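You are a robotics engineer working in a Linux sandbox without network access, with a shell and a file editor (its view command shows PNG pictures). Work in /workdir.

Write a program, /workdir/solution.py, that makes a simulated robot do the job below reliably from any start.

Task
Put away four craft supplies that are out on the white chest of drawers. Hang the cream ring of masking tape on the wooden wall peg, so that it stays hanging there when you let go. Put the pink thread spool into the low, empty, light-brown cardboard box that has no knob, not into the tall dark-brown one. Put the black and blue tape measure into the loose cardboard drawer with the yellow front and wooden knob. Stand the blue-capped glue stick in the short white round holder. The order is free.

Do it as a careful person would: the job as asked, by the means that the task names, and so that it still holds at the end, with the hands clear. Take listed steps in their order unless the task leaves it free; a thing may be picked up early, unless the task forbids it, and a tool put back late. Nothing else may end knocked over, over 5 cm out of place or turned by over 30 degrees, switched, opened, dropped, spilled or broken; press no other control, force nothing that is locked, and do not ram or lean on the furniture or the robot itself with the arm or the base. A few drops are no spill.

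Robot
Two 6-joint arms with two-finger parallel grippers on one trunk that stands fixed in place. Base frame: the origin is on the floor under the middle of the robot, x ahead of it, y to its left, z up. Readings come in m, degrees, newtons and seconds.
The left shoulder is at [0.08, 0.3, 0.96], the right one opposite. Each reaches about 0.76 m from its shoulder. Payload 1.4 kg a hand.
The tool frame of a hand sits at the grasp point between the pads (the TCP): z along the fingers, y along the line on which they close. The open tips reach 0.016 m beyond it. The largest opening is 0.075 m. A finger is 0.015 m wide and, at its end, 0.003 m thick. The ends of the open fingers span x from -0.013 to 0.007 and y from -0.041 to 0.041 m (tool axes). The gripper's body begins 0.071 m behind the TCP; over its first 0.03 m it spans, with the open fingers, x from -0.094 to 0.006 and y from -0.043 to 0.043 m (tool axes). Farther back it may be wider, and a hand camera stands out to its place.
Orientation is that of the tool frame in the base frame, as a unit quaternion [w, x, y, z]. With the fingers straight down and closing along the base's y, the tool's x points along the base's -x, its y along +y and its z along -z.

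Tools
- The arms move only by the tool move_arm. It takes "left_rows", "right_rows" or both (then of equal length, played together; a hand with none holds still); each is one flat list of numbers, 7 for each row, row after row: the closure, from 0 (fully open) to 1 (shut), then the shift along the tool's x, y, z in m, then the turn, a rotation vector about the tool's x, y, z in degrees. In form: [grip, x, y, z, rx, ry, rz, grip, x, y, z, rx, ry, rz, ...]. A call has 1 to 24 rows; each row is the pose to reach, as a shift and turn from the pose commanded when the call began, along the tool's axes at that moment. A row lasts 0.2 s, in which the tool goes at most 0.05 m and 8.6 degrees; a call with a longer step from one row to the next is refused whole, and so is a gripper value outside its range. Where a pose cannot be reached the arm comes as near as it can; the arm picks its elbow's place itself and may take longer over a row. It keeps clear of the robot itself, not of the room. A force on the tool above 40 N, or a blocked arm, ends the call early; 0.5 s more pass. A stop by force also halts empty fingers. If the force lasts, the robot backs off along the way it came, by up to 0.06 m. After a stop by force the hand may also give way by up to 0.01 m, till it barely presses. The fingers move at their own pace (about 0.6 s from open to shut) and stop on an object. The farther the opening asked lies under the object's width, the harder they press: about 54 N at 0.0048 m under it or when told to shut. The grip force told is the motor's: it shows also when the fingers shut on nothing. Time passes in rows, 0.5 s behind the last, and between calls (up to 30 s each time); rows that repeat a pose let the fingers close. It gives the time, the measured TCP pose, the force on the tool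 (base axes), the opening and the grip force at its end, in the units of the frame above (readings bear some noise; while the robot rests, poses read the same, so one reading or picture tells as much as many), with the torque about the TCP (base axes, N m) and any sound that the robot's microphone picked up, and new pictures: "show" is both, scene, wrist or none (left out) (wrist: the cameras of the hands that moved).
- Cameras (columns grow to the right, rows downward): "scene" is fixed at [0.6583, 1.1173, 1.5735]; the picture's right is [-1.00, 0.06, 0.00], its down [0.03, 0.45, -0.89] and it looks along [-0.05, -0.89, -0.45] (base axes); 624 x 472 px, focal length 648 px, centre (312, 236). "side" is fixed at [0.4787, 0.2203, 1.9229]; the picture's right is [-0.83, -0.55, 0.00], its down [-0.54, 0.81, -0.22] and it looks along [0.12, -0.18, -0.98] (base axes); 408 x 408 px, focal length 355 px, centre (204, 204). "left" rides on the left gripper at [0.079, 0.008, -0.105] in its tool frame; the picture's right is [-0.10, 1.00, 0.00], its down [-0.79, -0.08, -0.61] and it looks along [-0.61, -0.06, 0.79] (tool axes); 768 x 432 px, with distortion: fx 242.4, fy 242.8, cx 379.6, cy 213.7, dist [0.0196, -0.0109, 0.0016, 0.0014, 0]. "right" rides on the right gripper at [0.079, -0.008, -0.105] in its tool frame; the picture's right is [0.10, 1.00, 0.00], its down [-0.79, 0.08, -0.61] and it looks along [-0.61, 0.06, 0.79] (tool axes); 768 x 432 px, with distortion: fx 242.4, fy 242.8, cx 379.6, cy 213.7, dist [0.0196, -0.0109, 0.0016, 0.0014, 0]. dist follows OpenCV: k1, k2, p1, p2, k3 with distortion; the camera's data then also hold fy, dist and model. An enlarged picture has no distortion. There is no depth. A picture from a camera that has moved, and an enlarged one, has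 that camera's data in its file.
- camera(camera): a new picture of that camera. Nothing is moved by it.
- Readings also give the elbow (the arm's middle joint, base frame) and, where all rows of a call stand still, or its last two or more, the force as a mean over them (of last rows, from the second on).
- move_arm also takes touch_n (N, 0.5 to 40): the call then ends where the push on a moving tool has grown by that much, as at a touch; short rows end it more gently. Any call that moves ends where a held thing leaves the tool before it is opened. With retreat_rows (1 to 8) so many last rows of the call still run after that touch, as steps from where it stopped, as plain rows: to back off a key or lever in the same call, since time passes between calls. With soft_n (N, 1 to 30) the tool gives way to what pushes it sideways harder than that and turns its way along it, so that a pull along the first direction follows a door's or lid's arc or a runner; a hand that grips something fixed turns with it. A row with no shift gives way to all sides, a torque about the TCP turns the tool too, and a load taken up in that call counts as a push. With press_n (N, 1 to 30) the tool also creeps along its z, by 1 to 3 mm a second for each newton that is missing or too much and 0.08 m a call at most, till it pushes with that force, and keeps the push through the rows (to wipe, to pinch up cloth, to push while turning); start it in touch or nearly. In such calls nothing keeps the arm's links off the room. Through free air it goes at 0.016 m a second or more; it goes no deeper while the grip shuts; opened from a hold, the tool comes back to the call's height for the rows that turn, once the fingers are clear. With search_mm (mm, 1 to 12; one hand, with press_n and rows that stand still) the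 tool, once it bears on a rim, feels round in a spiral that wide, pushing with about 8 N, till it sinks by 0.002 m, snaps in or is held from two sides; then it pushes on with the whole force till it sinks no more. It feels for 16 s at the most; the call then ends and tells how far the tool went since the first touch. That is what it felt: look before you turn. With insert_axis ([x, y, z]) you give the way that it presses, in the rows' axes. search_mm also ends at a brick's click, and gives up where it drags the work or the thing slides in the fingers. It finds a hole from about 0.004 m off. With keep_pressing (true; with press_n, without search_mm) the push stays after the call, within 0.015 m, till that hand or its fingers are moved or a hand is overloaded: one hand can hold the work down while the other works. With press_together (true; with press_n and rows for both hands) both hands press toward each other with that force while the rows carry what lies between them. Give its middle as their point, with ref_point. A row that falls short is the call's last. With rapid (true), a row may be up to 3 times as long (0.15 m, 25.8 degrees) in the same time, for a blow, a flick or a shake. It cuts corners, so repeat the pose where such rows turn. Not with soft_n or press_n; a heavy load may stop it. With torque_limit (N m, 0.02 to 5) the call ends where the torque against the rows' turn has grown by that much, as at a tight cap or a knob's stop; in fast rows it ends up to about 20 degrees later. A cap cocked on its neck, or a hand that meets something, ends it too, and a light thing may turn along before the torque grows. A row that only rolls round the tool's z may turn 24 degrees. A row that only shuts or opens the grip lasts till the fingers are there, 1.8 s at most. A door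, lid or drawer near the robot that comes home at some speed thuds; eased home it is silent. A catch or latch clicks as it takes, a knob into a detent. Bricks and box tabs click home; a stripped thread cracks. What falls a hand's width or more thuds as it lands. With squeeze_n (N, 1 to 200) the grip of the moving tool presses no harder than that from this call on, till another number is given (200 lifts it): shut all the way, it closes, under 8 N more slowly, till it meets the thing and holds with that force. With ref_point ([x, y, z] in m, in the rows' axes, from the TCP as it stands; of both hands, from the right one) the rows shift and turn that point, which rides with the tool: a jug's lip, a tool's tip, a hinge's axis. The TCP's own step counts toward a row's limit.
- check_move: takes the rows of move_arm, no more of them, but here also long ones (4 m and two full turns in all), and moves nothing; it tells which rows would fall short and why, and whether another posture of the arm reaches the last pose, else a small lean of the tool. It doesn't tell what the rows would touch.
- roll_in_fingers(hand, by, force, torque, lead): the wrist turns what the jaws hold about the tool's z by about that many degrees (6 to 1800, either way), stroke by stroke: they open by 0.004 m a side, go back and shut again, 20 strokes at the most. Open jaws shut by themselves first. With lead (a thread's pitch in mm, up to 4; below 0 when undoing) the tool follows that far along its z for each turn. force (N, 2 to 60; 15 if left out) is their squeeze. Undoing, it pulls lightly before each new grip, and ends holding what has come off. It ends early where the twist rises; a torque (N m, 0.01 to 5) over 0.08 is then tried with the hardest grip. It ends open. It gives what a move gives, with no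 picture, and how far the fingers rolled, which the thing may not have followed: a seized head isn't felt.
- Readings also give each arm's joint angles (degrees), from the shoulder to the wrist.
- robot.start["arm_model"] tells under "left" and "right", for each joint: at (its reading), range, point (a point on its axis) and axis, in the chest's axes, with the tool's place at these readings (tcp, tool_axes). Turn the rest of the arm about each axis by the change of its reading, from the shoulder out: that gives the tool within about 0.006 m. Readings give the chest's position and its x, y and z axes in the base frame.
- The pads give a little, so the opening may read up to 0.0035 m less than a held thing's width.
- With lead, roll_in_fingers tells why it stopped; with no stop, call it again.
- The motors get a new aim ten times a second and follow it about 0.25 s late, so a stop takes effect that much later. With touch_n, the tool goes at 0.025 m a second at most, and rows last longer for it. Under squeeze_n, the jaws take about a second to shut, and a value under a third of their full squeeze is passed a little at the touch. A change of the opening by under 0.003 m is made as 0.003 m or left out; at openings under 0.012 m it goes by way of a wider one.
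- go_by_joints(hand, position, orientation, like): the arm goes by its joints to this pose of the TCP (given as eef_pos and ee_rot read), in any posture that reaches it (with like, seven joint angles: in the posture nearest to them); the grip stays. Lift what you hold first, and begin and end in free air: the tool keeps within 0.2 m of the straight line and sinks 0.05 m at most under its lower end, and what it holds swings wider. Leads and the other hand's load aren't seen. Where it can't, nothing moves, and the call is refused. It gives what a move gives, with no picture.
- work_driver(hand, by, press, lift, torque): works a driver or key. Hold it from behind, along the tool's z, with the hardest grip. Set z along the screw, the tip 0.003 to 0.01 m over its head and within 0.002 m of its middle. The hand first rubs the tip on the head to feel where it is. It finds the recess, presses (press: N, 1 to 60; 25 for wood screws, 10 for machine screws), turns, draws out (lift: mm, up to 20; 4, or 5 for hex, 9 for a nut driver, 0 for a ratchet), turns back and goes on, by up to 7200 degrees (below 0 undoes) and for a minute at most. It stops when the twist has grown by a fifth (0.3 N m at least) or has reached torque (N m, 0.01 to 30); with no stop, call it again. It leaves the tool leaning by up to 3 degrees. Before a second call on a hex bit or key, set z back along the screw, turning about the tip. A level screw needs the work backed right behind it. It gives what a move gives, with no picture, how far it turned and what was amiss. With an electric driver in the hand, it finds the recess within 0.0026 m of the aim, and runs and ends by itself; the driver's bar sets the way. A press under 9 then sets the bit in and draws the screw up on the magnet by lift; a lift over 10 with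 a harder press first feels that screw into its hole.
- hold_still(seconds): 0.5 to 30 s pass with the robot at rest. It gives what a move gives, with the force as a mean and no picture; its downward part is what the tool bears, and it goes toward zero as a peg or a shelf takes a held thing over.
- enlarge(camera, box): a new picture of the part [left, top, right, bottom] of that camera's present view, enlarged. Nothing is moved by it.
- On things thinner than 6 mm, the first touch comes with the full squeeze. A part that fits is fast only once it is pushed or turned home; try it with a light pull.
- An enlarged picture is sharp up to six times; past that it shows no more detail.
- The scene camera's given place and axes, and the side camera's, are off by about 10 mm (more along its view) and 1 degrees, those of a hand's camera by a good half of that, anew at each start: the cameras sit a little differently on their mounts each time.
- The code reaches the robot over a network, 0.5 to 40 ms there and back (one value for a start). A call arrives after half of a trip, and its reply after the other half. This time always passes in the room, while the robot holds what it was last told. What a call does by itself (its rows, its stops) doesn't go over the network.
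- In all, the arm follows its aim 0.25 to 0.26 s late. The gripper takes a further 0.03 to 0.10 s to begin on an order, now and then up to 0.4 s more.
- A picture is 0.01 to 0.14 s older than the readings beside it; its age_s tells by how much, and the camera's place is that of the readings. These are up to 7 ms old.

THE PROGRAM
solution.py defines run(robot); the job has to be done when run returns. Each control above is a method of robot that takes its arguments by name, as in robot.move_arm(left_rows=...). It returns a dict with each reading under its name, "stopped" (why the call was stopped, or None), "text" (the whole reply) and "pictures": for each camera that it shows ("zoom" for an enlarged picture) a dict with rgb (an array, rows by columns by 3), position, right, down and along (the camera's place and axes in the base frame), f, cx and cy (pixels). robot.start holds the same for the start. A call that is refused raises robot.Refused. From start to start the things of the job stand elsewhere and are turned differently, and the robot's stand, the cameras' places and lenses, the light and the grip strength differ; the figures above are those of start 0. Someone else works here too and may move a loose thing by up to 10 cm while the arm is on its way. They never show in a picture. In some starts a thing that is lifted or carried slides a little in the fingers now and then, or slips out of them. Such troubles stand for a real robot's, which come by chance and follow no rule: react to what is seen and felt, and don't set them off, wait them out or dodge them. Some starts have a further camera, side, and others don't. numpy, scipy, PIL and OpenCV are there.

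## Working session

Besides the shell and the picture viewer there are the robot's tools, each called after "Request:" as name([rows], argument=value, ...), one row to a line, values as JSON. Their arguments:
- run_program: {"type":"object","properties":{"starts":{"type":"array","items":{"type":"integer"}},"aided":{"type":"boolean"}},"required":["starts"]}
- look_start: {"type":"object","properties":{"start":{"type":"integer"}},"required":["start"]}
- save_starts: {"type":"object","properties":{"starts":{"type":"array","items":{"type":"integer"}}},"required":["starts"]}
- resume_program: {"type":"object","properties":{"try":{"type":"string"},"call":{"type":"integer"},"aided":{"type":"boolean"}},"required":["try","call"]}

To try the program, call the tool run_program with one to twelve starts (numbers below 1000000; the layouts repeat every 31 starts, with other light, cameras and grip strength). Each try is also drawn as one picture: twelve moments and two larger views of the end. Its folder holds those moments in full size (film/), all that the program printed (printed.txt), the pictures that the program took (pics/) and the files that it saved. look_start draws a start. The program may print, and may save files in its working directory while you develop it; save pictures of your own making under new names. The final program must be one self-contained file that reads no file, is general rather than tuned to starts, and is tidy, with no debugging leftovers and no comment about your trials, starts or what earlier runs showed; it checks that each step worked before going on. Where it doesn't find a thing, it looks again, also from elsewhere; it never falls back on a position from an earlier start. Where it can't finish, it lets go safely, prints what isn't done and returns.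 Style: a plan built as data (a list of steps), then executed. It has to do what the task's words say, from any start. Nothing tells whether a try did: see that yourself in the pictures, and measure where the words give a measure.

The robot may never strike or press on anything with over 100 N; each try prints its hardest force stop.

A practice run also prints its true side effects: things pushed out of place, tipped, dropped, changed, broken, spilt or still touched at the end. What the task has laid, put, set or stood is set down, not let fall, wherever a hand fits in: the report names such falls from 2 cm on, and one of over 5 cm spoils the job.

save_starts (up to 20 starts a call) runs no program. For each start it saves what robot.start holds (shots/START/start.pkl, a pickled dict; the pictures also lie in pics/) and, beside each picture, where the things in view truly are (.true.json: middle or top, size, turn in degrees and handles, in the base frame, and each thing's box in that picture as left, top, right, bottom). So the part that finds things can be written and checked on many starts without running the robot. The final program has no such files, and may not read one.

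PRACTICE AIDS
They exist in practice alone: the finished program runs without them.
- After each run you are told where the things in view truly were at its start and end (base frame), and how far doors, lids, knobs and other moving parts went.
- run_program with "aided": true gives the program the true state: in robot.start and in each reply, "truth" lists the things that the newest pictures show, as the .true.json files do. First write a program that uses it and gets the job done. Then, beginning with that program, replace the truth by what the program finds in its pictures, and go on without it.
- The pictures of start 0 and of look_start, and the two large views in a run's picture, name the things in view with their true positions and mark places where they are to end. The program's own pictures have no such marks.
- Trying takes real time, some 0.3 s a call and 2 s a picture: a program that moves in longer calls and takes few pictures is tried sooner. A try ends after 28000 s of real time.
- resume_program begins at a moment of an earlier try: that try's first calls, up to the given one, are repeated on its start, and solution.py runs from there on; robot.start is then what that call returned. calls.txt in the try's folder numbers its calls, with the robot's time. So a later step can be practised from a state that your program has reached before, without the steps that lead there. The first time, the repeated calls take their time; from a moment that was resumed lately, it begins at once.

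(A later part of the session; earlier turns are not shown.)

```bash
cd /workdir && cat src/e_*.py src/f_*.py
```

```text
# ---------------------------------------------------------------------------------------------
# The world as the robot believes it to be.  Its frame has the origin at the front left corner
# of the chest top, x toward the wall, y to the left and z up.
# ---------------------------------------------------------------------------------------------

def doubt(shift, turn):
    """Standard deviations of a pose, given in millimetres and degrees."""
    return np.concatenate([np.broadcast_to(shift, 3) * MM, np.broadcast_to(turn, 3) * DEG])


STAND_DOUBT = doubt((30, 30, 4), (0.2, 0.2, 4))
SHOULDER_DOUBT = doubt(2, 0.3)
MOUNT_DOUBT = doubt((4, 4, 8), 0.6)
RESTING_DOUBT = doubt((4, 4, 0.5), (0.7, 0.7, 5))
PEG_DOUBT = doubt(10, 0.5)
LOOSE_DOUBT = doubt(4, 4)
HELD_DOUBT = doubt((2, 0.7, 2), (2, 4, 2))
JOINT_DOUBT = np.array([0.6, 0.6, 0.6, 2.2, 2.2, 2.2]) * DEG
JOINT_PLAY = np.array([0.2, 0.2, 0.2, 0.5, 0.5, 0.5]) * DEG


@dataclass
class View:
    picture: Picture
    camera: np.ndarray       # its pose in the world
    hand: dict               # the poses of the hand's own parts and load in the camera's frame

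    def __post_init__(self):
        pixels = np.mgrid[:self.picture.size[0]:4, :self.picture.size[1]:4].T
        depth = cast(self.hand, self.picture.rays(pixels.reshape(-1, 2)))[0]
        self.clear = np.isinf(depth).reshape(pixels.shape[:2]).astype(np.float32)

    def colour_at(self, points, colour):
        """How well points of the world show a colour; 0 where they are out of sight."""
        local = apply(inv(self.camera), points)
        pixels = self.picture.project(local)
        shown = self.picture.shows(pixels) * (local[..., 2] > 0.02) * sample(self.clear, pixels / 4)
        return sample(self.picture.colour(COLOUR_NAMES.index(colour), 1), pixels) * shown


class World:
    """A Kalman filter over the poses of all things and the errors of both arms and cameras."""

    def __init__(self, start):
        self.arms = {hand: Arm(start, hand) for hand in HANDS}
        self.posture, self.opening = {}, {}
        self.read(start)
        self.last_seen_from = dict(self.posture)
        keys = ['chest', 'stand', *itertools.product(HANDS, ('shoulder', 'joints', 'mount')), *KINDS]
        self.slots = {key: slice(6 * i, 6 * i + 6) for i, key in enumerate(keys)}
        self.state, self.cov = np.zeros(6 * len(keys)), np.zeros((6 * len(keys),) * 2)
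        self.anchors, self.holders = {}, {}
        self.missing = set(KINDS)      # never seen yet, or no longer where they were
        self.handled = set()           # once in the fingers, and so perhaps toppled
        self.stowed = set()            # put away, and so partly hidden
        self.put('chest', pose(), doubt(0, 0))
        self.put('stand', pose(-Z * CHEST_HEIGHT), STAND_DOUBT)
        for hand, arm in self.arms.items():
            camera = frame(*(start['pictures'][hand][key] for key in ('position', 'right', 'down', 'along')))
            self.put((hand, 'mount'), inv(arm.tool) @ camera, MOUNT_DOUBT)
            self.put((hand, 'shoulder'), pose(arm.points[0]), SHOULDER_DOUBT)
            self.put((hand, 'joints'), None, JOINT_DOUBT)

    def read(self, reply):
        for hand in HANDS:
            self.posture[hand] = np.radians(reply[f'{hand}_joint angles'])[JOINTS]
            self.opening[hand] = reply[f'{hand}_grip_width']

    def put(self, key, anchor, spread, holder=None):
        """Sets a pose afresh: in the world, or in the tool frame of the hand that holds the thing."""
        slot = self.slots[key]
        self.state[slot] = self.cov[slot] = self.cov[:, slot] = 0
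        self.anchors[key], self.holders[key] = anchor, holder
        self.missing.discard(key)
        self.stowed.discard(key)
        self.loosen(key, spread)

    def loosen(self, key, spread):
        self.cov[self.slots[key], self.slots[key]] += np.diag(spread ** 2)

    def forget(self, name):
        del self.anchors[name], self.holders[name]
        self.missing.add(name)

    def things(self, holder=None):
        """The known things that a hand holds, or that no hand holds."""
        return [name for name in KINDS if name in self.anchors and self.holders[name] == holder]

    def pose_of(self, name):
        holder = self.holders[name]
        return self.tool(holder) @ self.estimate(name) if holder else self.estimate(name)

    def estimate(self, key, state=None):
        change = (self.state if state is None else state)[..., self.slots[key]]
        T = pose(turn=change[..., 3:]) @ self.anchors[key]
        T[..., :3, 3] = place_of(self.anchors[key]) + change[..., :3]
        return T

    def base(self, hand, state=None):
        shoulder = hand, 'shoulder'
        return self.estimate('stand', state) @ self.estimate(shoulder, state) @ inv(self.anchors[shoulder])

    def tool(self, hand, state=None):
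        errors = (self.state if state is None else state)[..., self.slots[hand, 'joints']]
        return self.base(hand, state) @ self.arms[hand].tool_at(self.posture[hand] + errors)

    def links(self, hand, posture):
        """How the links have moved into the world when the joints read `posture`."""
        return self.base(hand) @ self.arms[hand].links(posture + self.state[self.slots[hand, 'joints']])

    def posture_for(self, hand, tool):
        """What the joints read when the tool truly has a pose, and the freedom left there."""
        posture, freedom = self.arms[hand].posture_for(inv(self.base(hand)) @ tool)
        return posture - self.state[self.slots[hand, 'joints']], freedom

    def hand_parts(self, hand, state=None):
        to_camera = inv(self.estimate((hand, 'mount'), state))
        parts = {name: to_camera @ pose(Y * side * self.opening[hand] / 2) for name, side in FINGERS.items()}
        return {**parts, 'palm': to_camera, **{name: to_camera @ self.estimate(name, state) for name in self.things(hand)}}

    def camera(self, hand, state=None):
        return self.tool(hand, state) @ self.estimate((hand, 'mount'), state)

    def scenery(self, camera, state=None):
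        things = {name: inv(camera) @ self.estimate(name, state) for name in self.things() if name not in self.missing}
        return {'chest': inv(camera), **things}

    def bodies(self, hand, state=None):
        """Everything that a hand's camera may see, in the camera's frame."""
        return {**self.scenery(self.camera(hand, state), state), **self.hand_parts(hand, state)}

    def absorb(self, hand, picture):
        """Learns from a picture that the hand's camera has just taken."""
        moved_by = min(1, 0.1 + norm(self.posture[hand] - self.last_seen_from[hand]) / (60 * DEG))
        self.last_seen_from[hand] = self.posture[hand]
        self.loosen((hand, 'joints'), JOINT_PLAY * moved_by)
        self.loosen((hand, 'shoulder'), doubt(0.7, 0))
        self.fit(hand, picture, list(FINGERS))
        for name in self.things(hand):
            self.loosen(name, HELD_DOUBT / 3)
            self.fit(hand, picture, [name])
        self.fit(hand, picture, list(self.scenery(self.camera(hand))))
        return self.view(hand, picture)

    def view(self, hand, picture):
        return View(picture, self.camera(hand), self.hand_parts(hand))

    def linearised(self, hand, picture, names, state):
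        """The outline of some bodies, and how its points move along their normals with the state."""
        outline = Outline(picture, self.bodies(hand, state), names)
        pixels = outline.pixels(self.bodies(hand, state + 1e-5 * np.eye(len(state))))
        return outline, dot(pixels - outline.pixel[:, None], outline.normal[:, None]) / 1e-5

    def aligned(self, hand, picture, names):
        """The likely state that lays the bodies' outline roughly on the picture's colour boundaries."""
        outline, slopes = self.linearised(hand, picture, names, self.state)
        if len(outline) < 12:
            return self.state
        weights = 1 / np.sqrt([np.sum(outline.owner == name) for name in outline.owner])
        weights /= weights.sum()
        variances, axes = np.linalg.eigh(self.cov)
        root = axes * np.sqrt(variances.clip(0))
        _, scatter, ways = np.linalg.svd(np.sqrt(weights)[:, None] * slopes @ root, full_matrices=False)
        ways = ways[:6] @ root.T

        def cost(guesses, blur):
            pixels = outline.pixels(self.bodies(hand, self.state + guesses @ ways))
            return 0.002 * dot(guesses, guesses) - weights @ outline.boundary(pixels, blur)
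        blurs = [blur for blur in (12, 8, 8, 4, 4) if blur < 2 * scatter[0]] + [2, 2, 1]
        return self.state + evolve(cost, RANDOM.normal(0, 1.5, (500, 6)), blurs)[0] @ ways

    def fit(self, hand, picture, names):
        """Updates the filter with the edges of some bodies."""
        state = self.aligned(hand, picture, names)
        for tolerance in (2.5, 1.7, 1.2, 1):
            outline, slopes = self.linearised(hand, picture, names, state)
            offset, weight = outline.match(tolerance)
            crowd = np.array([weight[outline.owner == name].sum() for name in outline.owner])
            weight = weight / (5 + crowd / 15) / outline.blur() ** 2
            cov = np.linalg.solve(np.eye(len(state)) + self.cov @ (slopes.T * weight @ slopes), self.cov)
            state = self.state + cov @ slopes.T @ (weight * (offset + slopes @ (state - self.state)))
        self.state, self.cov = state, (cov + cov.T) / 2

    def find_chest(self, views):
        """Finds roughly where the robot stands, from the white of the chest top."""
        points, white = [], []
        for view in views:
            camera = inv(self.estimate('stand')) @ view.camera
            pixels = np.mgrid[8:view.picture.size[0]:16, 8:view.picture.size[1]:16].reshape(2, -1).T
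            rays = view.picture.rays(pixels) @ camera[:3, :3].T
            useful = (sample(view.clear, pixels / 4) > 0.9) & (rays[:, 2] < -0.2)
            points.append(place_of(camera) + rays[useful] * (CHEST_HEIGHT - camera[2, 3]) / rays[useful, 2:])
            white.append(sample(view.picture.colour(COLOUR_NAMES.index('white'), 2), pixels[useful]) - 0.35)

        def stand(guesses):
            return inv(pose(guesses * (1, 1, 0) + Z * CHEST_HEIGHT, guesses * Z))

        def cost(guesses, _):
            x, y, _ = apply(stand(guesses), np.vstack(points)).T
            return -np.concatenate(white) @ ((0 < x) & (x < CHEST_DEPTH) & (-CHEST_WIDTH < y) & (y < 0))
        best, _ = evolve(cost, RANDOM.uniform((0.15, -0.1, -0.3), (0.65, 0.7, 0.3), (1500, 3)), range(6))
        self.put('stand', stand(best), STAND_DOUBT)


# ---------------------------------------------------------------------------------------------
# Finding things, and checking that they are still where they were
# ---------------------------------------------------------------------------------------------

WELL_SHOWN = 0.4       # share of a thing's outline that a view must show to tell that it is gone
GONE, FOUND, CERTAIN = 0.07, 0.13, 0.22      # scores of a supposed pose
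OVERLAP = 4 * MM       # by which two things may seem to cut into each other
first = operator.itemgetter(0)


def yaws(kind, rest, step):
    """The turns about the vertical, `step` degrees apart, in which a resting thing looks different."""
    return np.arange(0, max(kind.repeats if rest[2, 2] > 0.5 else 360, 1), step) * DEG


def middle_of(name, T):
    return apply(T, KINDS[name].centre[None])[..., 0, :]


class Finder:
    """Tests supposed poses of things against some views."""

    def __init__(self, world, views):
        self.world, self.views = world, views

    def outlines(self, name, T):
        for view in self.views:
            bodies = {**self.world.scenery(view.camera), **view.hand, name: inv(view.camera) @ T}
            outline = Outline(view.picture, bodies, [name])
            if len(outline) > 8:
                yield outline, view, bodies

    def evidence(self, name, T):
        """How much of a thing the views would show at T, and how well they bear out its edges and colours."""
        shown, edges, colours = 0, [(np.zeros(3), np.ones(3))], [np.zeros((0, 2))]
        for outline, view, bodies in self.outlines(name, T):
            shown = max(shown, len(outline) / outline.whole[name])
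            edges.append((outline.match(1.5)[1], np.where(outline.inside == COLOUR_NAMES.index('grey'), 0.3, 1)))
            colours.append(view.picture.colouring(bodies, name, outline.pixel))
        colour, agreement = np.vstack(colours).T
        groups = [agreement[colour == index] for index in np.unique(colour)]
        if not groups:
            return 0, 0
        colouring = np.average([np.log(group.mean() + 0.03) for group in groups],
                               weights=[min(len(group), 25) for group in groups])
        matches, weights = np.hstack(edges)
        return shown, np.average(matches, weights=weights) * np.exp(colouring)

    def likely_places(self, name, rest):
        """Places on the chest top (for the peg: on the wall) at which the thing's telling colour shows."""
        kind = KINDS[name]
        if name == 'peg':
            places = np.mgrid[CHEST_DEPTH:1, -CHEST_WIDTH:0.3:0.01, 0.1:0.45:0.01]
        else:
            places = np.mgrid[0:CHEST_DEPTH:0.008, -CHEST_WIDTH:0:0.008, 0:1]
        places = np.moveaxis(places, 0, -1)
        marks = [places[..., None, :] + apply(turned(Z, yaw) @ rest, kind.marks) for yaw in yaws(kind, rest, 45)]
        score = sum(view.colour_at(np.array(marks), kind.mark) for view in self.views).mean(-1).max(0)
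        peaks = (score == ndimage.maximum_filter(score, 7)) & (score > 0.4 * score.max())
        return places[peaks][np.argsort(-score[peaks])[:8]]

    def settled(self, name, T, spread, blurs, axes=pose()):
        """The pose near T at which a thing's outline best suits the views, and its cost.

        The search spreads along and about `axes`.
        """
        outlines = list(self.outlines(name, T))
        if not outlines:
            return T, 0
        count = sum(len(outline) for outline, _, _ in outlines) + 20
        middle = shifted(axes, middle_of(name, T) - place_of(axes))

        def poses(guesses):
            return middle @ pose(guesses[..., :3], guesses[..., 3:]) @ inv(middle) @ T

        def cost(guesses, blur):
            stack = poses(guesses)
            return -sum(outline.boundary(outline.pixels({name: inv(view.camera) @ stack}), blur).sum(0)
                        for outline, view, _ in outlines) / count
        best, least = evolve(cost, RANDOM.normal(size=(200, 6)) * spread, blurs, keep=15, brood=120)
        return poses(best), least

    def best_near(self, name, T, spread, axes):
        """The best score and pose that a thing may have slid or tipped to from T."""
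        tries = []
        for share in (0.4, 1, 1):
            near, _ = self.settled(name, T, share * spread, (6, 4, 4, 2), axes)
            near, _ = self.settled(name, near, spread / 4, (2, 2, 1, 1, 1), axes)
            tries.append((self.evidence(name, near)[1], near))
        return max(tries, key=first)

    def leaning(self, name, T):
        return self.best_near(name, T, doubt(8, (15, 15, 10 if KINDS[name].repeats else 0)), T)

    def sightings(self, name):
        """Free resting poses at which a thing may be, each with its score, the best first."""
        kind, found = KINDS[name], []
        spread = doubt((3, 8, 8), 0) if name == 'peg' else doubt((8, 8, 0), (0, 0, 10))
        for rest in (pose(), *(kind.toppled if name in self.world.handled else ())):
            for place in self.likely_places(name, rest):
                tries = [self.settled(name, pose(place, Z * yaw) @ rest, spread, (3, 2)) for yaw in yaws(kind, rest, 30)]
                for T, _ in sorted(tries, key=lambda attempt: attempt[1])[:2]:
                    T, _ = self.settled(name, T, spread / 3, (2, 1, 1, 1))
                    found.append((self.evidence(name, T)[1], T))
        found.sort(key=first, reverse=True)
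        if name in self.world.handled and len(self.views) > 1:
            for score, T in found[:3]:
                better, T = self.leaning(name, T)
                found += [(better, T)] * int(better > 1.4 * score)
        return sorted((sighting for sighting in found if self.is_free(name, sighting[1])), key=first, reverse=True)

    def is_free(self, name, T):
        """Whether a thing at T would be clear of the others, or else wholly within one of them."""
        skin = apply(T, KINDS[name].skin)
        for other in set(self.world.things()) - self.world.missing - {name}:
            points = apply(inv(self.world.estimate(other)), skin)
            for part in SHAPES[other]:
                within = points[part.outer.distance(points) < -OVERLAP]
                if len(within) and not (part.cavity and name in self.world.handled
                                        and part.cavity.beyond_walls(within).max() < OVERLAP):
                    return False
        return skin[:, 2].min() > -2 * OVERLAP

    def find(self, names, needed, spread=RESTING_DOUBT):
        """Looks for things anywhere and enters those found, the surest first."""
        wanted = set(names)
        sightings = [(score, name, T) for name in sorted(wanted) for score, T in self.sightings(name)]
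        for score, name, T in sorted(sightings, key=first, reverse=True):
            if name in wanted and score > needed and self.is_free(name, T):
                self.world.put(name, T, PEG_DOUBT if name == 'peg' else spread)
                wanted.remove(name)

    def review(self, name):
        """Checks that a thing is still where it was, and follows it if it has been moved."""
        world, before = self.world, self.world.estimate(name)
        shown, score = self.evidence(name, before)
        lost, stowed = name in world.missing, name in world.stowed
        if score < (GONE if stowed else CERTAIN) and (lost or shown > WELL_SHOWN):
            for better, T in self.sightings(name):
                distance = norm(middle_of(name, T) - middle_of(name, before))
                if better > max(1.7 * score, CERTAIN if stowed or distance > 0.15 else FOUND):
                    return world.put(name, T, RESTING_DOUBT)
        if score > FOUND:
            world.missing.discard(name)
        elif score < GONE and shown > WELL_SHOWN and not stowed:
            world.missing.add(name)

    def follow_load(self, hand, name):
        """Follows a held thing that may have slid or swung between the pads."""
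        world, tool = self.world, self.world.tool(hand)
        score = self.evidence(name, world.pose_of(name))[1]
        better, T = self.best_near(name, world.pose_of(name), doubt((6, 0.3, 6), (1, 8, 1)), tool)
        if better > max(1.25 * score, FOUND):
            world.put(name, inv(tool) @ T, HELD_DOUBT, hand)

    def follow_released(self, name):
        """Follows a thing that may have tipped as it was let go, and marks it as missing if it doesn't show."""
        score = self.evidence(name, self.world.estimate(name))[1]
        better, T = self.leaning(name, self.world.estimate(name))
        if better > max(1.4 * score, FOUND):
            self.world.put(name, T, LOOSE_DOUBT)
        elif score < GONE:
            self.world.missing.add(name)
```

```bash
cd /workdir && cat src/g_*.py src/h_*.py
```

```text
# ---------------------------------------------------------------------------------------------
# Room to move in
# ---------------------------------------------------------------------------------------------

AMPLE = 0.03      # more room than this counts for no more
FIXTURES = [
    block('white', (0, CHEST_DEPTH), (-CHEST_WIDTH, 0), (-0.2, 0)),      # the chest
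    block('grey', (-0.3, 0.5), (-1, 0.5), (-0.3, -0.06)),                # its knobs, the bench, the stand
    block('grey', (CHEST_DEPTH, 0.7), (-1, 0.5), (-0.1, 0.7)),           # the wall
    block('wood', (0.2, 0.5), (-1, 0.1), (0.49, 0.7)),                   # the shelf
    block('black', (0.4, 0.5), (-1, -0.07), (0.3, 0.5)),                 # its brackets
    block('wood', (0, 0.35), (0.14, 0.5), (-0.1, 0.08)),                 # the press on the bench
    block('wood', (0.06, 0.23), (0.18, 0.5), (0, 0.23)),                 # its screw and handle
]


class Obstacles:
    def __init__(self, world, names, fixtures=FIXTURES):
        self.parts = [(part, pose()) for part in fixtures]
        self.parts += [(part, world.estimate(name)) for name in names for part in SHAPES[name]]

    def distances(self, points, radii=0):
        """How far balls round the points (..., n, 3) are from the nearest obstacle, up to AMPLE."""
        flat, radii = points.reshape(-1, 3), np.broadcast_to(radii, points.shape[:-1]).ravel()
        lowest = flat[:, 2] - radii - AMPLE
        distances = np.full(len(flat), AMPLE)
        for part, T in self.parts:
            corners = apply(T, part.outer.corners)
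            low, high = corners.min(0), corners.max(0)
            near = np.flatnonzero(lowest < high[2])
            for axis in range(3):
                near = near[np.abs(flat[near, axis] - (low + high)[axis] / 2) < (high - low)[axis] / 2 + radii[near] + AMPLE]
            distances[near] = np.minimum(distances[near], part.distance(apply(inv(T), flat[near])) - radii[near])
        return distances.reshape(points.shape[:-1])

    def room(self, points, radii=0):
        return self.distances(points, radii).min(-1)


def finger_points():
    """Points on the skin of the finger that opens toward +y, with the jaws shut."""
    tip, root = (part.outer.corners for part in SHAPES['finger+'])
    across = np.array([(0, 0, 1, 0), (1, 0, 0, 0), (0, 1, 0, 0), (0, 0, 0, 1), (0, 0.5, 0, 0.5)])
    return np.vstack([np.linspace(across @ tip[:4], across @ tip[4:], 6).reshape(-1, 3),
                      np.linspace(across @ root[:4], across @ root[4:], 7)[1:].reshape(-1, 3)])


FINGER_POINTS = finger_points()
# Balls (x, y, z, radius in the tool frame) round a finger's foot, the palm, the motor and the camera.
FOOT_BALLS = np.array([(x, 15, -63, 11) for x in range(-86, 0, 14)]) * MM
HAND_BALLS = np.array([*((x, y, -81, 17) for x in (-80, -56, -32, -8) for y in (-29, 0, 29)),
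                       *((-44, 0, z, 33) for z in (-120, -150, -180)),
                       *((x, 0, -120, 12) for x in (0, 20, 40, 60))]) * MM
CAMERA_BEHIND_LENS, CAMERA_RADIUS = 0.011, 0.021


def arm_room(world, hand, obstacles, postures, opening):
    """The room that an arm and its hand have in postures (guesses, n, 6), with the jaws at `opening`."""
    arm, links = world.arms[hand], world.links(hand, postures)
    tool = links[5] @ arm.tool
    finger = np.vstack([np.pad(FINGER_POINTS, ((0, 0), (0, 1))), FOOT_BALLS])
    finger = finger + np.multiply.outer(np.reshape(opening, (-1, 1, 1)), (0, 0.5, 0, 0))
    camera = apply(world.estimate((hand, 'mount')), -CAMERA_BEHIND_LENS * Z[None])
    balls = [(apply(tool, finger[..., :3] * (1, side, 1)), finger[0, 0, :, 3]) for side in (1, -1)]
    for points, _ in balls:      # over the chest top the fingers make do with a third of the room
        points[..., 2] = np.minimum(3 * (points[..., 2] - 2 * MM), np.maximum(points[..., 2], 0.018))
    balls += [(apply(tool, HAND_BALLS[:, :3]), HAND_BALLS[:, 3]), (apply(tool, camera), [CAMERA_RADIUS]),
              (apply(links[2], np.linspace(arm.points[2], arm.points[3], 6)), [0.04] * 6),
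              (apply(links[3], np.array([arm.points[4], 1.6 * arm.points[4] - 0.6 * arm.wrist])), [0.04] * 2)]
    points, radii = zip(*balls)
    return obstacles.room(np.concatenate(points, -2), np.concatenate(radii))


# ---------------------------------------------------------------------------------------------
# Planning how to take a thing, carry it and set it down
# ---------------------------------------------------------------------------------------------

IMPOSSIBLE = 50                          # the cost from which on a plan is not carried out
PAD = np.array([-3, 0, 3]) * MM          # the middle of the pads in the tool frame
APPROACH = 0.075                         # length of the straight way to a grasp
RELEASE_GAP = 5 * MM
FULL_TURN = (-4, 4)


def shortage(have, need, wish):
    """The cost of having less than one wishes; below `need` it is IMPOSSIBLE."""
    return 3 * ((wish - have).clip(0) / wish) ** 2 + (have < need) * IMPOSSIBLE * (1 + (need - have) / wish)


def line(end, shift, count):
    """Poses (guesses, count, 4, 4) from `end` on along `shift`."""
    return shifted(end[:, None], shift[:, None] * np.linspace(0, 1, count)[:, None])


@dataclass
class Grip:
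    """A way to pinch a thing: its width there and the ranges of the pinched point, in millimetres."""
    width: float
    x: tuple = (0, 0)
    y: tuple = (0, 0)
    z: tuple = (0, 0)
    spin: tuple = FULL_TURN      # of the whole grip about the thing's z
    turn: float = 0              # degrees from closing along the thing's y to closing along its z

    def bounds(self):
        pinched = np.array([self.x, self.y, self.z]) * MM
        return np.vstack([pinched, self.spin, (-1, 1), FULL_TURN, (0, 1), (4 * MM, 18 * MM), (0, 7 * MM)])

    def taking(self, T, choices):
        """For a thing at T: the tool's pose in the thing's frame, the way up from there, the opening."""
        spin, side, pitch, slant, gap, toward_tips = choices[:, 3:].T
        grasp = (turned(Z, spin) @ pose(choices[:, :3], X * self.turn * DEG) @ turned(Z, np.pi * (side > 0))
                 @ turned(Y, np.pi + pitch) @ pose(-PAD - np.outer(toward_tips, Z)))
        way = unit(Z * (1 - slant[:, None]) - (T @ grasp)[:, :3, 2] * slant[:, None])
        return grasp, APPROACH * way, np.minimum(self.width * MM + 2 * gap, JAW_SPAN)


def leaning(choices):
    yaw, toward, lean = choices[:, :3].T
    return turned(Z, toward) @ turned(Y, lean) @ turned(Z, yaw - toward)


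@dataclass
class Into:
    """The goal of resting in an open container; `leans` are costs of leaning by 0, 45, 90 ... degrees."""
    name: str
    leans: tuple
    hover = 0.018

    def bounds(self):
        return np.array([FULL_TURN, FULL_TURN, (0, np.pi), (-0.025, 0.025), (-0.025, 0.025), (0, 0.035), (0, 1)])

    def setting(self, T, thing, grasp, choices):
        """For the container at T: the thing's last pose, the ways in and out, and what they cost."""
        lean, x, y, drop, slant = choices[:, 2:].T
        walls = SHAPES[self.name][0]
        rest = leaning(choices)
        lowest = apply(rest, KINDS[thing].corners)[..., 2].min(-1)
        place = np.stack([x, y, walls.cavity.corners[:, 2].min() + drop - lowest], -1)
        rest = T @ shifted(rest, place - middle_of(thing, rest) * (1, 1, 0))
        way = Z - (rest @ grasp)[:, :3, 2] * (1, 1, 0) * slant[:, None]
        way *= np.maximum(walls.high[2] + 0.025 - self.hover - drop, 0.03)[:, None]
        cost = np.interp(lean, np.linspace(0, np.pi, len(self.leans)), self.leans) + 20 * np.hypot(x, y)
        cost += np.interp(drop, (0, 0.014, 0.035), (0, 4, 25))
        return rest, way, way + Z * self.hover, cost

    def holds(self, T, thing, thing_pose):
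        middle = apply(inv(T), middle_of(thing, thing_pose)[None])
        return SHAPES[self.name][0].cavity.distance(middle)[0] < 0


@dataclass
class Onto:
    """The goal of a ring hanging on the peg."""
    name: str
    hover = 0.025
    LENGTH, RADIUS, BORE = 0.086, 0.006, 0.038

    def bounds(self):
        return np.array([FULL_TURN, FULL_TURN, (0, 30 * DEG), (0.025, 0.062)])

    def setting(self, T, thing, grasp, choices):
        lean, out = choices[:, 2:].T
        rest = T @ turned(Y, -90 * DEG) @ leaning(choices)
        axis, outward = rest[:, :3, 2], -T[:3, 0]
        upward = unit(Z - axis * axis[:, 2:])
        bearing = place_of(T) + outward * out[:, None] + Z * (self.RADIUS + KINDS[thing].centre[2] * np.abs(axis[:, 2:]))
        rest = shifted(rest, bearing - self.BORE * upward - middle_of(thing, rest))
        way = outward * (self.LENGTH - out + 0.04 + self.BORE * np.sin(lean))[:, None]
        return rest, way, 0.07 * axis, 2 * (lean / (20 * DEG)) ** 2 + 2 * ((out - 0.035) / 0.025) ** 2

    def holds(self, T, thing, thing_pose):
        x, y, z = apply(inv(T), middle_of(thing, thing_pose)[None])[0]
        return -self.LENGTH + 0.008 < x < 0 and np.hypot(y, z) < self.BORE + 0.008


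class Aside:
    """The goal of resting on the bare chest top, best upright or with its head toward the robot."""
    name, hover = 'chest', 0.018

    def bounds(self):
        return np.array([FULL_TURN, FULL_TURN, (-1, 1), (0.06, 0.3), (-0.44, -0.06)])

    def setting(self, T, thing, grasp, choices):
        kind = KINDS[thing]
        yaw, spin, toppled = choices[:, :3].T
        rests = np.array([pose(), *kind.toppled])[(toppled > 0) * len(kind.toppled)]
        rest = T @ pose(np.pad(choices[:, 3:], ((0, 0), (0, 1))), np.outer(yaw, Z)) @ rests
        rest = rest @ turned(Z, np.pi * (spin > 0) if kind.repeats else spin)
        way = np.tile(0.05 * Z, (len(rest), 1))
        return rest, way, way + Z * self.hover, (toppled > 0) * (8 + 6 * rest[:, 0, 2])


ASIDE = Aside()


@dataclass
class Plan:
    hand: str
    thing: str
    goal: object
    grip: Grip
    take: np.ndarray       # the choices for Grip.taking
    put: np.ndarray        # the choices for the goal's setting
    cost: float


def drawn(bounds, count):
    """Random choices, of which a good share lie right on a lower bound."""
    low, high = bounds.T
    return RANDOM.uniform(low - 0.5 * (high - low) * (low == 0), high, (count, len(bounds))).clip(low, high)


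class Planner:
    """Weighs the ways in which one hand may take a thing and bring it to its goal."""

    def __init__(self, world, hand, thing, goal, grip):
        self.world, self.hand, self.thing, self.goal, self.grip = world, hand, thing, goal, grip
        self.skin = KINDS[thing].skin
        self.all = Obstacles(world, world.things())
        self.others = Obstacles(world, [name for name in world.things() if name != thing])

    def plan(self, take, put, cost):
        return Plan(self.hand, self.thing, self.goal, self.grip, take, put, cost)

    def judged(self, legs, cost):
        """Adds the cost of legs, each (tool poses, opening, obstacles, needed room, the load's poses)."""
        solved = [self.world.posture_for(self.hand, tools) for tools, *_ in legs]
        cost = cost + sum(shortage(freedom.min(1), 0, 15 * DEG) for _, freedom in solved)
        worth = np.flatnonzero(cost < IMPOSSIBLE)
        worth = worth[np.argsort(cost[worth] + RANDOM.exponential(3, len(worth)))[:900]]
        crowding = np.full(len(cost), 10.0 * IMPOSSIBLE)
        crowding[worth] = 0
        for (_, opening, obstacles, need, loads), (postures, _) in zip(legs, solved):
            if len(worth):
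                room = arm_room(self.world, self.hand, obstacles, postures[worth], opening[worth])
                crowding[worth] += shortage(room.min(1), 2 * MM, 0.018) + shortage(room[:, -1], 8 * MM, AMPLE) / 3
                room = self.others.room(apply(loads[worth], self.skin))
                crowding[worth] += shortage(room.min(1), need, 0.014)
        return cost + crowding

    def take_leg(self, choices):
        T = self.world.estimate(self.thing)
        grasp, way, opening = self.grip.taking(T, choices)
        tools = line(T @ grasp, way, 4)
        askew = np.abs(tools[:, 0, 2, 1])
        cost = 30 * askew ** 2 + 2 * IMPOSSIBLE * (askew > 0.5) + norm(way[:, :2]) / APPROACH + 600 * choices[:, -1]
        return grasp, (tools, opening, self.all, -3 * MM, (tools @ inv(grasp)[:, None])[:, 1:]), cost

    def put_leg(self, grasp, choices):
        rest, way_in, way_out, cost = self.goal.setting(self.world.estimate(self.goal.name), self.thing, grasp, choices)
        loads = line(shifted(rest, Z * self.goal.hover), way_in, 5)
        tools = np.concatenate([line(rest @ grasp, way_out, 3), loads @ grasp[..., None, :, :]], 1)
        return (tools, np.full(len(rest), self.grip.width * MM + 2 * RELEASE_GAP), self.others, 1 * MM, loads), cost

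    def takes(self):
        """A varied stock of choices by which the thing can be taken; it may be empty."""
        bounds, stock = self.grip.bounds(), []

        def cost(guesses, _):
            _, leg, costs = self.take_leg(guesses.clip(*bounds.T))
            costs = self.judged([leg], costs)
            stock.extend(guesses[costs < IMPOSSIBLE].clip(*bounds.T))
            return costs
        for side in (-1, 1, -1, 1):
            guesses = drawn(bounds, 10000)
            bounds[4] = guesses[:, 4] = side
            if evolve(cost, guesses, range(1))[1] > IMPOSSIBLE / 10:
                evolve(cost, guesses, range(9), brood=300)
        return np.array(stock)

    def whole(self, takes):
        """The best plan for a thing that is not yet in the hand."""
        bounds = np.vstack([self.grip.bounds(), self.goal.bounds()])
        split = len(self.grip.bounds())

        def cost(guesses, _):
            take, put = np.split(guesses.clip(*bounds.T), [split], 1)
            grasp, taking, take_cost = self.take_leg(take)
            putting, put_cost = self.put_leg(grasp, put)
            swing = norm(turn_of(inv(taking[0][:, 0]) @ putting[0][:, 0]))
            return self.judged([taking, putting], take_cost + put_cost + 0.3 * swing)
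        guesses = np.hstack([RANDOM.choice(takes, 20000), drawn(self.goal.bounds(), 20000)])
        best, least = evolve(cost, guesses, range(14), keep=40, brood=300)
        return self.plan(*np.split(best.clip(*bounds.T), [split]), least)

    def rest_of(self, plan):
        """The plan made anew for the thing as it now sits in the hand."""
        bounds, grasp = self.goal.bounds(), inv(self.world.estimate(self.thing))

        def cost(guesses, _):
            leg, put_cost = self.put_leg(grasp, guesses.clip(*bounds.T))
            swing = norm(turn_of(inv(self.world.tool(self.hand)) @ leg[0][:, 0]))
            return self.judged([leg], put_cost + 0.6 * swing)
        guesses = drawn(bounds, 5000)
        if plan.goal is self.goal:
            guesses[:300] = plan.put + RANDOM.normal(0, 0.03, (300, len(bounds))) * np.ptp(bounds, axis=1)
            guesses[0] = plan.put
        best, least = evolve(cost, guesses, range(8), brood=200)
        return self.plan(plan.take, best.clip(*bounds.T), least)


def best_plan(world, thing, goal, grips, detour):
    """The best way to bring a thing to its goal, or at the extra cost `detour` to set it aside first."""
    stocks = [(hand, grip, Planner(world, hand, thing, goal, grip).takes()) for hand in HANDS for grip in grips]
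    options = [(IMPOSSIBLE + detour, None)]
    for target, extra in ((goal, 0), (goal, 0), (ASIDE, detour)):
        if min(options, key=first)[0] > extra + 5:
            plans = [Planner(world, hand, thing, target, grip).whole(takes) for hand, grip, takes in stocks if len(takes)]
            options += [(plan.cost + extra, plan) for plan in plans if plan.cost < IMPOSSIBLE]
    return min(options, key=first)[1]


def route(world, hand, end):
    """Postures from the present one to `end` that keep the arm and its load clear, and the least room."""
    start, obstacles = world.posture[hand], Obstacles(world, world.things())
    load = [apply(world.estimate(name), KINDS[name].skin[::2]) for name in world.things(hand)]
    arm = world.arms[hand]
    share = np.linspace(0, 1, 21)[:, None]

    def paths(bends):
        bulge = 4 * share * (1 - share) * (bends[:, None, :6] + bends[:, None, 6:] * (2 * share - 1))
        return start + (end - start) * share + bulge

    def room(postures):
        tools = world.links(hand, postures)[5] @ arm.tool
        return np.min([arm_room(world, hand, obstacles, postures, world.opening[hand]),
                       *(obstacles.room(apply(tools, points)) for points in load)], axis=0)

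    def cost(bends, _):
        postures = paths(bends)[:, 1:-1]
        cramped = (AMPLE - room(postures)) / AMPLE
        beyond = (np.abs(postures - arm.limits.mean(1)) - np.ptp(arm.limits, axis=1) / 2 + 3 * DEG).clip(0)
        straight = (arm.straight + LEAST_BEND - postures[..., 2]).clip(0)
        return (cramped ** 2 + 4 * cramped.clip(0.7) - 2.8).sum(1) + 30 * (beyond.sum(2) + straight).sum(1) + 2 * norm(bends)
    bends = np.zeros(12)
    if cost(bends[None], None)[0] > 0.3:
        bends, _ = evolve(cost, np.vstack([bends, RANDOM.normal(0, 12 * DEG, (200, 12))]), range(8), keep=20, brood=100)
    path = paths(bends[None])
    return path[0], room(path)[0, 2:-2].min()


# ---------------------------------------------------------------------------------------------
# The job
# ---------------------------------------------------------------------------------------------

@dataclass
class Step:
    words: str
    thing: str
    goal: object
    grips: list
    squeeze: float      # newtons


STEPS = [
    Step('put the tape measure into the drawer', 'measure', Into('drawer', (0, 5, 2, 5, 5)),
         [Grip(32, x=(-8, 8), z=(36, 48), spin=(0, 0)),
          Grip(67, x=(-4, 4), y=(-5, 5), z=(33, 33), spin=(0, 0), turn=90)], 35),
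    Step('stand the glue stick in the holder', 'glue', Into('holder', (0, 15, 99, 99, 99)), [Grip(24, z=(45, 87))], 25),
    Step('put the thread spool into the box', 'spool', Into('box', (0, 4, 1, 4, 0)),
         [Grip(30, z=(14, 28)), Grip(40, x=(-6, 6), z=(20, 20), turn=90)], 25),
    Step('hang the masking tape on the peg', 'ring', Onto('peg'), [Grip(19, y=(47, 47), z=(18, 24))], 30),
]
```

```bash
cd /workdir && cat src/i_*.py dev/hooks.py dev/replay.py
```

```text
ATTEMPTS = 7
PARKED = np.radians([0, -25, 105, 70, 90, 0])
# Postures high over the chest from which a hand's camera looks at it, from the front and from above.
LOOKOUTS = [(hand, np.radians(posture)) for postures in (
    ([25, -15, 91, 74, 95, 8], [62, -8, 68, 76, 122, -105]),
    ([38, -3, 54, 80, 106, -105], [45, -15, 70, 70, 110, -60], [10, -20, 80, 75, 80, 0]))
    for hand in HANDS for posture in postures]
BRISK, STEADY, GENTLE = 0.04, 0.02, 0.008      # metres a row


class Setback(Exception):
    """Something has not gone as planned, so the step has to be thought over."""


class Hands:
    """Moves the arms and keeps the world up to date with what they read and see."""

    def __init__(self, robot, world):
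        self.robot, self.world = robot, world
        self.closure = dict.fromkeys(HANDS, 0)
        self.held_at = {}      # the opening with which each full hand took its load

    def send(self, hand, poses, **options):
        """Plays poses given in the tool's present frame."""
        rows = np.column_stack([np.full(len(poses), self.closure[hand]), place_of(poses), turn_of(poses) / DEG])
        try:
            reply = self.robot.move_arm(**{f'{hand}_rows': rows.ravel().tolist()}, **options)
        except self.robot.Refused as refusal:
            raise Setback(f'a move was refused: {refusal}')
        self.world.read(reply)
        for name in self.world.things(hand):
            if self.world.opening[hand] < self.held_at[hand] - 8 * MM:
                self.world.forget(name)
                raise Setback(f'the {name} has left the fingers')
        if reply['stopped']:
            raise Setback(f'the arm was stopped: {reply["stopped"]}')

    def follow(self, hand, postures, pace):
        """Goes through closely spaced postures, easing in and out."""
        arm, path = self.world.arms[hand], np.vstack([self.world.posture[hand], postures])
        tools = arm.tool_at(path)
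        steps = inv(tools[:-1]) @ tools[1:]
        effort = np.maximum(norm(place_of(steps)) / pace, norm(turn_of(steps)) / (7 * DEG))
        progress = np.concatenate([[0], np.cumsum(effort)])
        count = int(np.ceil(progress[-1] * 1.1)) + 2
        speeds = np.minimum(np.minimum(np.arange(1, count + 1), np.arange(count, 0, -1)), 2)
        marks = np.concatenate([[0], np.cumsum(speeds) / speeds.sum(), [1]]) * progress[-1]
        tools = arm.tool_at(np.column_stack([np.interp(marks, progress, joint) for joint in path.T]))
        for first in range(0, len(tools) - 1, 24):
            self.send(hand, inv(tools[first]) @ tools[first + 1:first + 25])

    def swing(self, hand, posture):
        self.follow(hand, np.linspace(self.world.posture[hand], posture, 30), BRISK)

    def travel(self, hand, posture):
        """Goes to a posture round whatever is in the way."""
        if norm(posture - self.world.posture[hand]) > 5 * DEG:
            path, room = route(self.world, hand, posture)
            if room < 0:
                raise Setback('there is no free way')
            self.follow(hand, path, BRISK * (0.75 if self.world.things(hand) else 1))

    def reach(self, hand, target, pace=STEADY, tolerance=2 * MM):
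        """Goes straight to a true pose of the tool, and makes up for the joints' give."""
        for _ in range(3):
            start = self.world.tool(hand)
            step = inv(start) @ target
            if norm(place_of(step)) < tolerance and norm(turn_of(step)) < tolerance / 0.08:
                break
            shares = np.linspace(0.1, 1, 10)[:, None]
            postures, _ = self.world.posture_for(hand, start @ pose(shares * place_of(step), shares * turn_of(step)))
            self.follow(hand, postures, pace)

    def set_jaws(self, hand, opening, **options):
        self.closure[hand] = float(np.clip(1 - opening / JAW_SPAN, 0, 1))
        self.send(hand, pose(np.zeros((6 if options else 3, 3))), **options)

    def picture(self, hand):
        return Picture(self.robot.camera(camera=hand)['pictures'][hand])

    def look(self, hand):
        """Takes a picture, learns from it and checks the things in it."""
        view = self.world.absorb(hand, self.picture(hand))
        finder = Finder(self.world, [view])
        finder.review([name for name in self.world.things() if name not in self.world.stowed])
        return view


class Worker:
    """Carries out steps, checking each move and starting over after a setback."""

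    def __init__(self, robot):
        self.world = World(robot.start)
        self.hands = Hands(robot, self.world)
        self.way_back = None      # while a hand is down among things: the hand and a free pose

    def get_bearings(self):
        """Raises the hands and finds the chest and everything on it."""
        world, hands = self.world, self.hands
        for hand in HANDS:
            hands.reach(hand, shifted(world.tool(hand), (-0.03, 0, 0.13)), BRISK, tolerance=0.03)
            hands.swing(hand, PARKED)
        shots = []
        for hand in HANDS:
            for posture in [posture for side, posture in LOOKOUTS[:4] if side == hand]:
                hands.swing(hand, posture)
                shots.append((hand, world.posture[hand], hands.picture(hand)))
            hands.swing(hand, PARKED)

        def studied(study):
            present, views = dict(world.posture), []
            for hand, world.posture[hand], picture in shots:
                views.append(study(hand, picture))
            world.posture = present
            return views
        world.find_chest(studied(world.view))
        studied(world.absorb)
        for names in (['glue', 'measure', 'ring', 'tumbler', 'peg'], list(KINDS)):
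            finder = Finder(world, studied(world.absorb))
            finder.find([name for name in names if name in world.missing], 2 * RESTING_DOUBT)
        studied(world.absorb)

    def bring_up(self, hand, posture):
        """Moves a hand to a posture, with the other out of its way."""
        self.hands.travel(HANDS[hand == 'left'], PARKED)
        self.hands.travel(hand, posture)

    def search(self, names):
        """Looks for missing things from one place after another."""
        views = []
        for hand, posture in LOOKOUTS:
            if not self.world.missing & set(names):
                return
            self.bring_up(hand, posture)
            views = [*views[-2:], self.hands.look(hand)]
            Finder(self.world, views).find(self.world.missing & set(names))
        if self.world.missing & set(names):
            raise Setback(f'cannot find the {" or the ".join(self.world.missing & set(names))}')

    def watch(self, hand, names, planned):
        """Looks, and gives up the plan if what it was made for has changed."""
        self.hands.look(hand)
        for name, before in planned.items():
            change = inv(before) @ self.world.estimate(name)
            strayed = norm(middle_of(name, change) - KINDS[name].centre) > 0.01
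            swung = name in names and norm(turn_of(change)) > 12 * DEG
            if strayed or swung or name in self.world.missing & set(names):
                raise Setback(f'the {name} is not where it was')

    def snapshot(self):
        return {name: self.world.estimate(name) for name in KINDS if name in self.world.anchors}

    def take(self, step):
        world, hands = self.world, self.hands
        plans = [Planner(world, hand, step.thing, step.goal, grip).whole() for hand in HANDS for grip in step.grips]
        plan = min(plans, key=lambda plan: plan.cost)
        if plan.cost >= IMPOSSIBLE:
            raise Setback(f'there is no way to take the {step.thing} to the {step.goal.name}')
        hand, planned = plan.hand, self.snapshot()

        def aim(share):
            grasp, way, _ = plan.grip.taking(world.estimate(step.thing), plan.take[None])
            return shifted(world.estimate(step.thing) @ grasp, share * way)[0]
        self.bring_up(hand, world.posture_for(hand, aim(1))[0])
        self.watch(hand, [step.thing], planned)
        self.way_back = hand, aim(1)
        hands.set_jaws(hand, plan.grip.taking(pose(), plan.take[None])[2][0])
        hands.reach(hand, aim(1), tolerance=5 * MM)
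        for share in (0.5, 0):
            hands.reach(hand, aim(share), STEADY if share else GENTLE)
            self.watch(hand, [step.thing], planned)
        hands.reach(hand, aim(0), GENTLE)
        self.grasp(step, plan)
        self.back_off()
        return plan

    def grasp(self, step, plan):
        world, hand = self.world, plan.hand
        opening, before = world.opening[hand], world.tool(hand)
        world.handled.add(step.thing)
        self.hands.set_jaws(hand, 0, squeeze_n=step.squeeze)
        if abs(world.opening[hand] - plan.grip.width * MM) > 6 * MM:
            self.hands.set_jaws(hand, opening)
            raise Setback(f'the jaws did not shut on the {step.thing}')
        held = inv(before) @ world.estimate(step.thing)
        pinched = apply(held @ turned(Z, plan.take[3]), plan.take[None, :3])[0]
        world.put(step.thing, shifted(held, -Y * pinched[1]), HELD_DOUBT / 2, hand)
        self.hands.held_at[hand] = world.opening[hand]

    def deliver(self, step, plan):
        world, hands, hand = self.world, self.hands, plan.hand
        hands.look(hand)
        plan = Planner(world, hand, step.thing, step.goal, plan.grip).rest_of(plan)
        if plan.cost >= IMPOSSIBLE:
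            raise Setback(f'the {step.thing} cannot be brought to the {step.goal.name} in this grip')
        names, planned = [step.thing, step.goal.name], self.snapshot()

        def aim(hover, way_in=0, way_out=0):
            grasp = inv(world.estimate(step.thing))
            rest, inward, outward, _ = step.goal.setting(world.estimate(step.goal.name), step.thing, grasp, plan.put[None])
            return shifted(rest @ grasp, hover * step.goal.hover * Z + way_in * inward + way_out * outward)[0]
        self.bring_up(hand, world.posture_for(hand, aim(1, 1))[0])
        self.watch(hand, names, planned)
        self.way_back = hand, aim(1, 1)
        for share in (0.85, 0.4, 0):
            hands.reach(hand, aim(1, share))
            self.watch(hand, names, planned)
        hands.reach(hand, aim(0), GENTLE)
        self.way_back = hand, aim(0, way_out=1)
        self.release(hand)
        self.back_off()
        self.confirm(step, [hands.look(hand)])

    def release(self, hand):
        for name in self.world.things(hand):
            self.world.put(name, self.world.pose_of(name), LOOSE_DOUBT)
            self.world.stowed.add(name)
        self.hands.set_jaws(hand, self.world.opening[hand] + 2 * RELEASE_GAP + 2 * MM)

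    def back_off(self):
        if self.way_back:
            (hand, target), self.way_back = self.way_back, None
            self.hands.reach(hand, target, tolerance=0.01)

    def confirm(self, step, views):
        """Checks that a thing which was let go shows at its goal."""
        world = self.world
        score = Finder(world, views).follow(step.thing, doubt(8, 12))
        if not self.is_done(step):
            world.stowed.discard(step.thing)
            world.forget(step.thing)
            raise Setback(f'the {step.thing} does not show at the {step.goal.name}')

    def is_done(self, step):
        world = self.world
        return (not world.missing & {step.thing, step.goal.name} and not world.holders[step.thing]
                and step.goal.holds(world.estimate(step.goal.name), step.thing, world.estimate(step.thing)))

    def carry_out(self, step):
        world, plan = self.world, None
        for _ in range(ATTEMPTS):
            try:
                self.back_off()
                for hand in HANDS:
                    if not world.things(hand) and self.hands.closure[hand] == 1:
                        self.hands.set_jaws(hand, JAW_SPAN)
                        Finder(world, [self.hands.look(hand)]).find(world.missing & {step.thing})
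                self.search([step.thing, step.goal.name])
                if self.is_done(step):
                    world.stowed.add(step.thing)
                    return
                if not world.holders[step.thing]:
                    plan = self.take(step)
                self.deliver(step, plan)
                return
            except Setback as setback:
                print(f'Setback: {setback}.')

    def finish(self):
        self.back_off()
        for hand in HANDS:
            self.hands.travel(hand, PARKED)


def run(robot):
    worker = Worker(robot)
    worker.get_bearings()
    for step in STEPS:
        worker.carry_out(step)
    worker.finish()
    for step in STEPS:
        print(f'{"Done" if worker.is_done(step) else "Not done"}: {step.words}.')


# ===== development hooks (not part of the final program) =====
import pickle, time, traceback
np.set_printoptions(precision=1,suppress=True,linewidth=200)
_LOG=open('dev.txt','w'); _REC=[]; _T0=time.process_time()
def dlog(*a): print('[%3.0f]'%(time.process_time()-_T0),*a,file=_LOG,flush=True)
_NAMES={'masking tape':'ring','thread spool':'spool','brown cardboard box':'box','tape measure':'measure','unfitted cardboard drawer':'drawer','glue stick':'glue','short cardboard holder':'holder'}
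class _Spy:
    def __init__(s,r): s.r=r; s.start=r.start; s.Refused=r.Refused; s.truth={}; s.n=0; s.peg=None; s.note(r.start); _REC.append(('start',{},r.start)); s.last=r.start
    def note(s,o):
        s.fresh=[]
        for t in o.get('truth') or []:
            if t['name']=='wall peg': s.peg=np.array(t['top'])
            if t['name'] in _NAMES and 'centre' in t: s.truth[_NAMES[t['name']]]=t; s.fresh.append(_NAMES[t['name']])
    def __getattr__(s,name):
        def call(**kw):
            s.n+=1; o=getattr(s.r,name)(**kw); s.note(o); _REC.append((name,kw,o))
            if name=='move_arm':
                s.last=o; h='left' if 'left_rows' in kw else 'right'; R=np.reshape(kw[h+'_rows'],(-1,7))
                dlog('  #%d'%s.n,h[0],'t%.1f'%o['t'],len(R),'rows to',R[-1,1:4]/MM,R[-1,4:],'F',np.array(o[h+'_wrist_force']),'w%.1f g%.0f'%(o[h+'_grip_width']/MM,o[h+'_grasp_force']),o['stopped'] or '', *[l for l in o['text'].split('\n') if 'short' in l or 'sound' in l or 'heard' in l])
            return o
        return call
def _wrap(cls,name,after):
    f=getattr(cls,name)
    def g(s,*a,**k):
        r=f(s,*a,**k); after(s,r,*a,**k); return r
    setattr(cls,name,g)
def _after_look(s,view,hand):
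    w=s.world; F=Finder(w,[view]); p=view.picture; B=w.bodies(hand); spy=s.robot
    im=np.ascontiguousarray(p.rgb[:,:,::-1].astype(np.uint8)); o=Outline(p,B,[n for n in B if n!='palm'])
    for q in o.pixel.round().astype(int): im[q[1],q[0]]=(0,255,0)
    cv2.putText(im,'#%d %s'%(spy.n,hand),(5,425),0,0.6,(0,255,255),1); cv2.imwrite('look_%03d.jpg'%spy.n,im,[1,92]); out=[]
    for n in KINDS:
        if n not in w.anchors: continue
        sh,sc=F.evidence(n,w.pose_of(n))
        if sh>0.3 or n in w.missing or w.holders[n]:
            e=''
            if n in spy.fresh and spy.peg is not None:
                c=np.array(spy.truth[n]['centre'])-(spy.peg-[0.792,0.255,1.121]+[0.368,0.1785,0.84]); d=(middle_of(n,w.pose_of(n))-c)/MM
                if w.holders[n] or norm(d)>3.5: e='(%.0f %.0f %.0f|%.0f/%s)'%(*d,np.degrees(np.arccos(w.pose_of(n)[2,2].clip(-1,1))),spy.truth[n]['tilt'])
            out.append('%s%s %.1f/%.2f%s'%('!'*(n in w.missing)+'*'*bool(w.holders[n]),n[:3],sh,sc,e))
    dlog('LOOK #%d'%spy.n,*out)
_wrap(Hands,'look',_after_look)
import copy
_SNAP={}
_look=Hands.look
def _look2(s,hand):
    _SNAP[s.robot.n+1]=copy.deepcopy(s.world.__dict__); r=_look(s,hand); _SNAP[-s.robot.n]=copy.deepcopy(s.world.__dict__); return r
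Hands.look=_look2
_wrap(Hands,'reach',lambda s,r,hand,target,*a,**k:dlog('   off',(place_of(s.world.tool(hand))-place_of(target))/MM,turn_of(s.world.tool(hand)@inv(target))/DEG))
_wrap(Planner,'whole',lambda s,p:dlog('PLAN',s.thing,s.hand,'%.1f'%p.cost,*([p.take[:3]/MM,'pitch %.0f gap %.0f lean %.0f'%(p.take[5]/DEG,p.take[7]/MM,p.put[2]/DEG),p.put[3:]/MM] if p.cost<IMPOSSIBLE else [])))
_wrap(Planner,'rest_of',lambda s,p,old:dlog('REPLAN',s.thing,'%.1f lean %.0f'%(p.cost,p.put[2]/DEG),p.put[3:]/MM))
_wrap(Worker,'get_bearings',lambda s,r:dlog('BEARINGS missing',s.world.missing,*['%s%s'%(n,place_of(s.world.estimate(n))/MM) for n in s.world.things()]))
_put=World.put
def _put2(s,key,T,*a,**k):
    if key in KINDS: dlog('   put',key,middle_of(key,T)/MM,'tilt %.0f'%np.degrees(np.arccos(T[2,2].clip(-1,1))),a[1:] )
    _put(s,key,T,*a,**k)
World.put=_put2
_route=route
def route(w,h,e):
    r=_route(w,h,e); dlog('ROUTE',h,'room %.0f'%(r[1]/MM)); return r
_si=Setback.__init__
Setback.__init__=lambda s,m:(dlog('SETBACK',m),_si(s,m))[1]
_run=run
def run(robot):
    try: _run(_Spy(robot))
    except Exception: dlog(traceback.format_exc()); print(traceback.format_exc()[-600:])
    finally:
        for _,_,o in _REC[:1]: o['pictures']={k:v for k,v in o['pictures'].items() if k in HANDS}
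        for d in _SNAP.values(): del d['arms']
        pickle.dump(_SNAP,open('snap.pkl','wb')); pickle.dump(_REC,open('log.pkl','wb')); dlog('END')
exec(open('/workdir/dev/lib.py').read())
import copy
class Run:
    def __init__(s,d):
        s.d=d if d.startswith('/') else '/workdir/runs/'+d; s.L=pickle.load(open(s.d+'/log.pkl','rb')); s.S=pickle.load(open(s.d+'/snap.pkl','rb')); s.start=s.L[0][2]
        s.looks=sorted(n for n in s.S if n>0 and -n in s.S); s.w0=World(s.start)
        pegs=[t['top'] for _,_,o in s.L for t in o.get('truth') or [] if t['name']=='wall peg']
        s.origin=np.array(pegs[0])-[0.792,0.255,1.121]+[0.368,0.1785,0.84] if pegs else None
        s.white={h:colour_cast([D for hh,D in (s.data(n) for n,_ in s.survey()) if hh==h]) for h in HANDS}
    def pic(s,n):
        h,D=s.data(n); return h,Picture(D,s.white[h])
    def world(s,n):
        w=copy.copy(s.w0); w.__dict__=dict(copy.deepcopy(s.w0.__dict__)); w.__dict__.update(copy.deepcopy(s.S[n])); return w
    def data(s,n):
        h=s.L[n][1]['camera']; return h,s.L[n][2]['pictures'][h]
    def truth(s,n):
        out={}
        for t in s.L[n][2].get('truth') or []:
            k=NAMES.get(t['name'],{'rubber stamp':'stamp'}.get(t['name']))
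            if k and 'centre' in t: out[k]=dict(c=np.array(t['centre'])-s.origin,yaw=t['yaw'],tilt=t['tilt'])
        return out
    def survey(s):
        last=s.start
        for n,(t,k,o) in enumerate(s.L[:s.looks[0]]):
            if 'left_joint angles' in o: last=o
            if t=='camera': yield n,last
```

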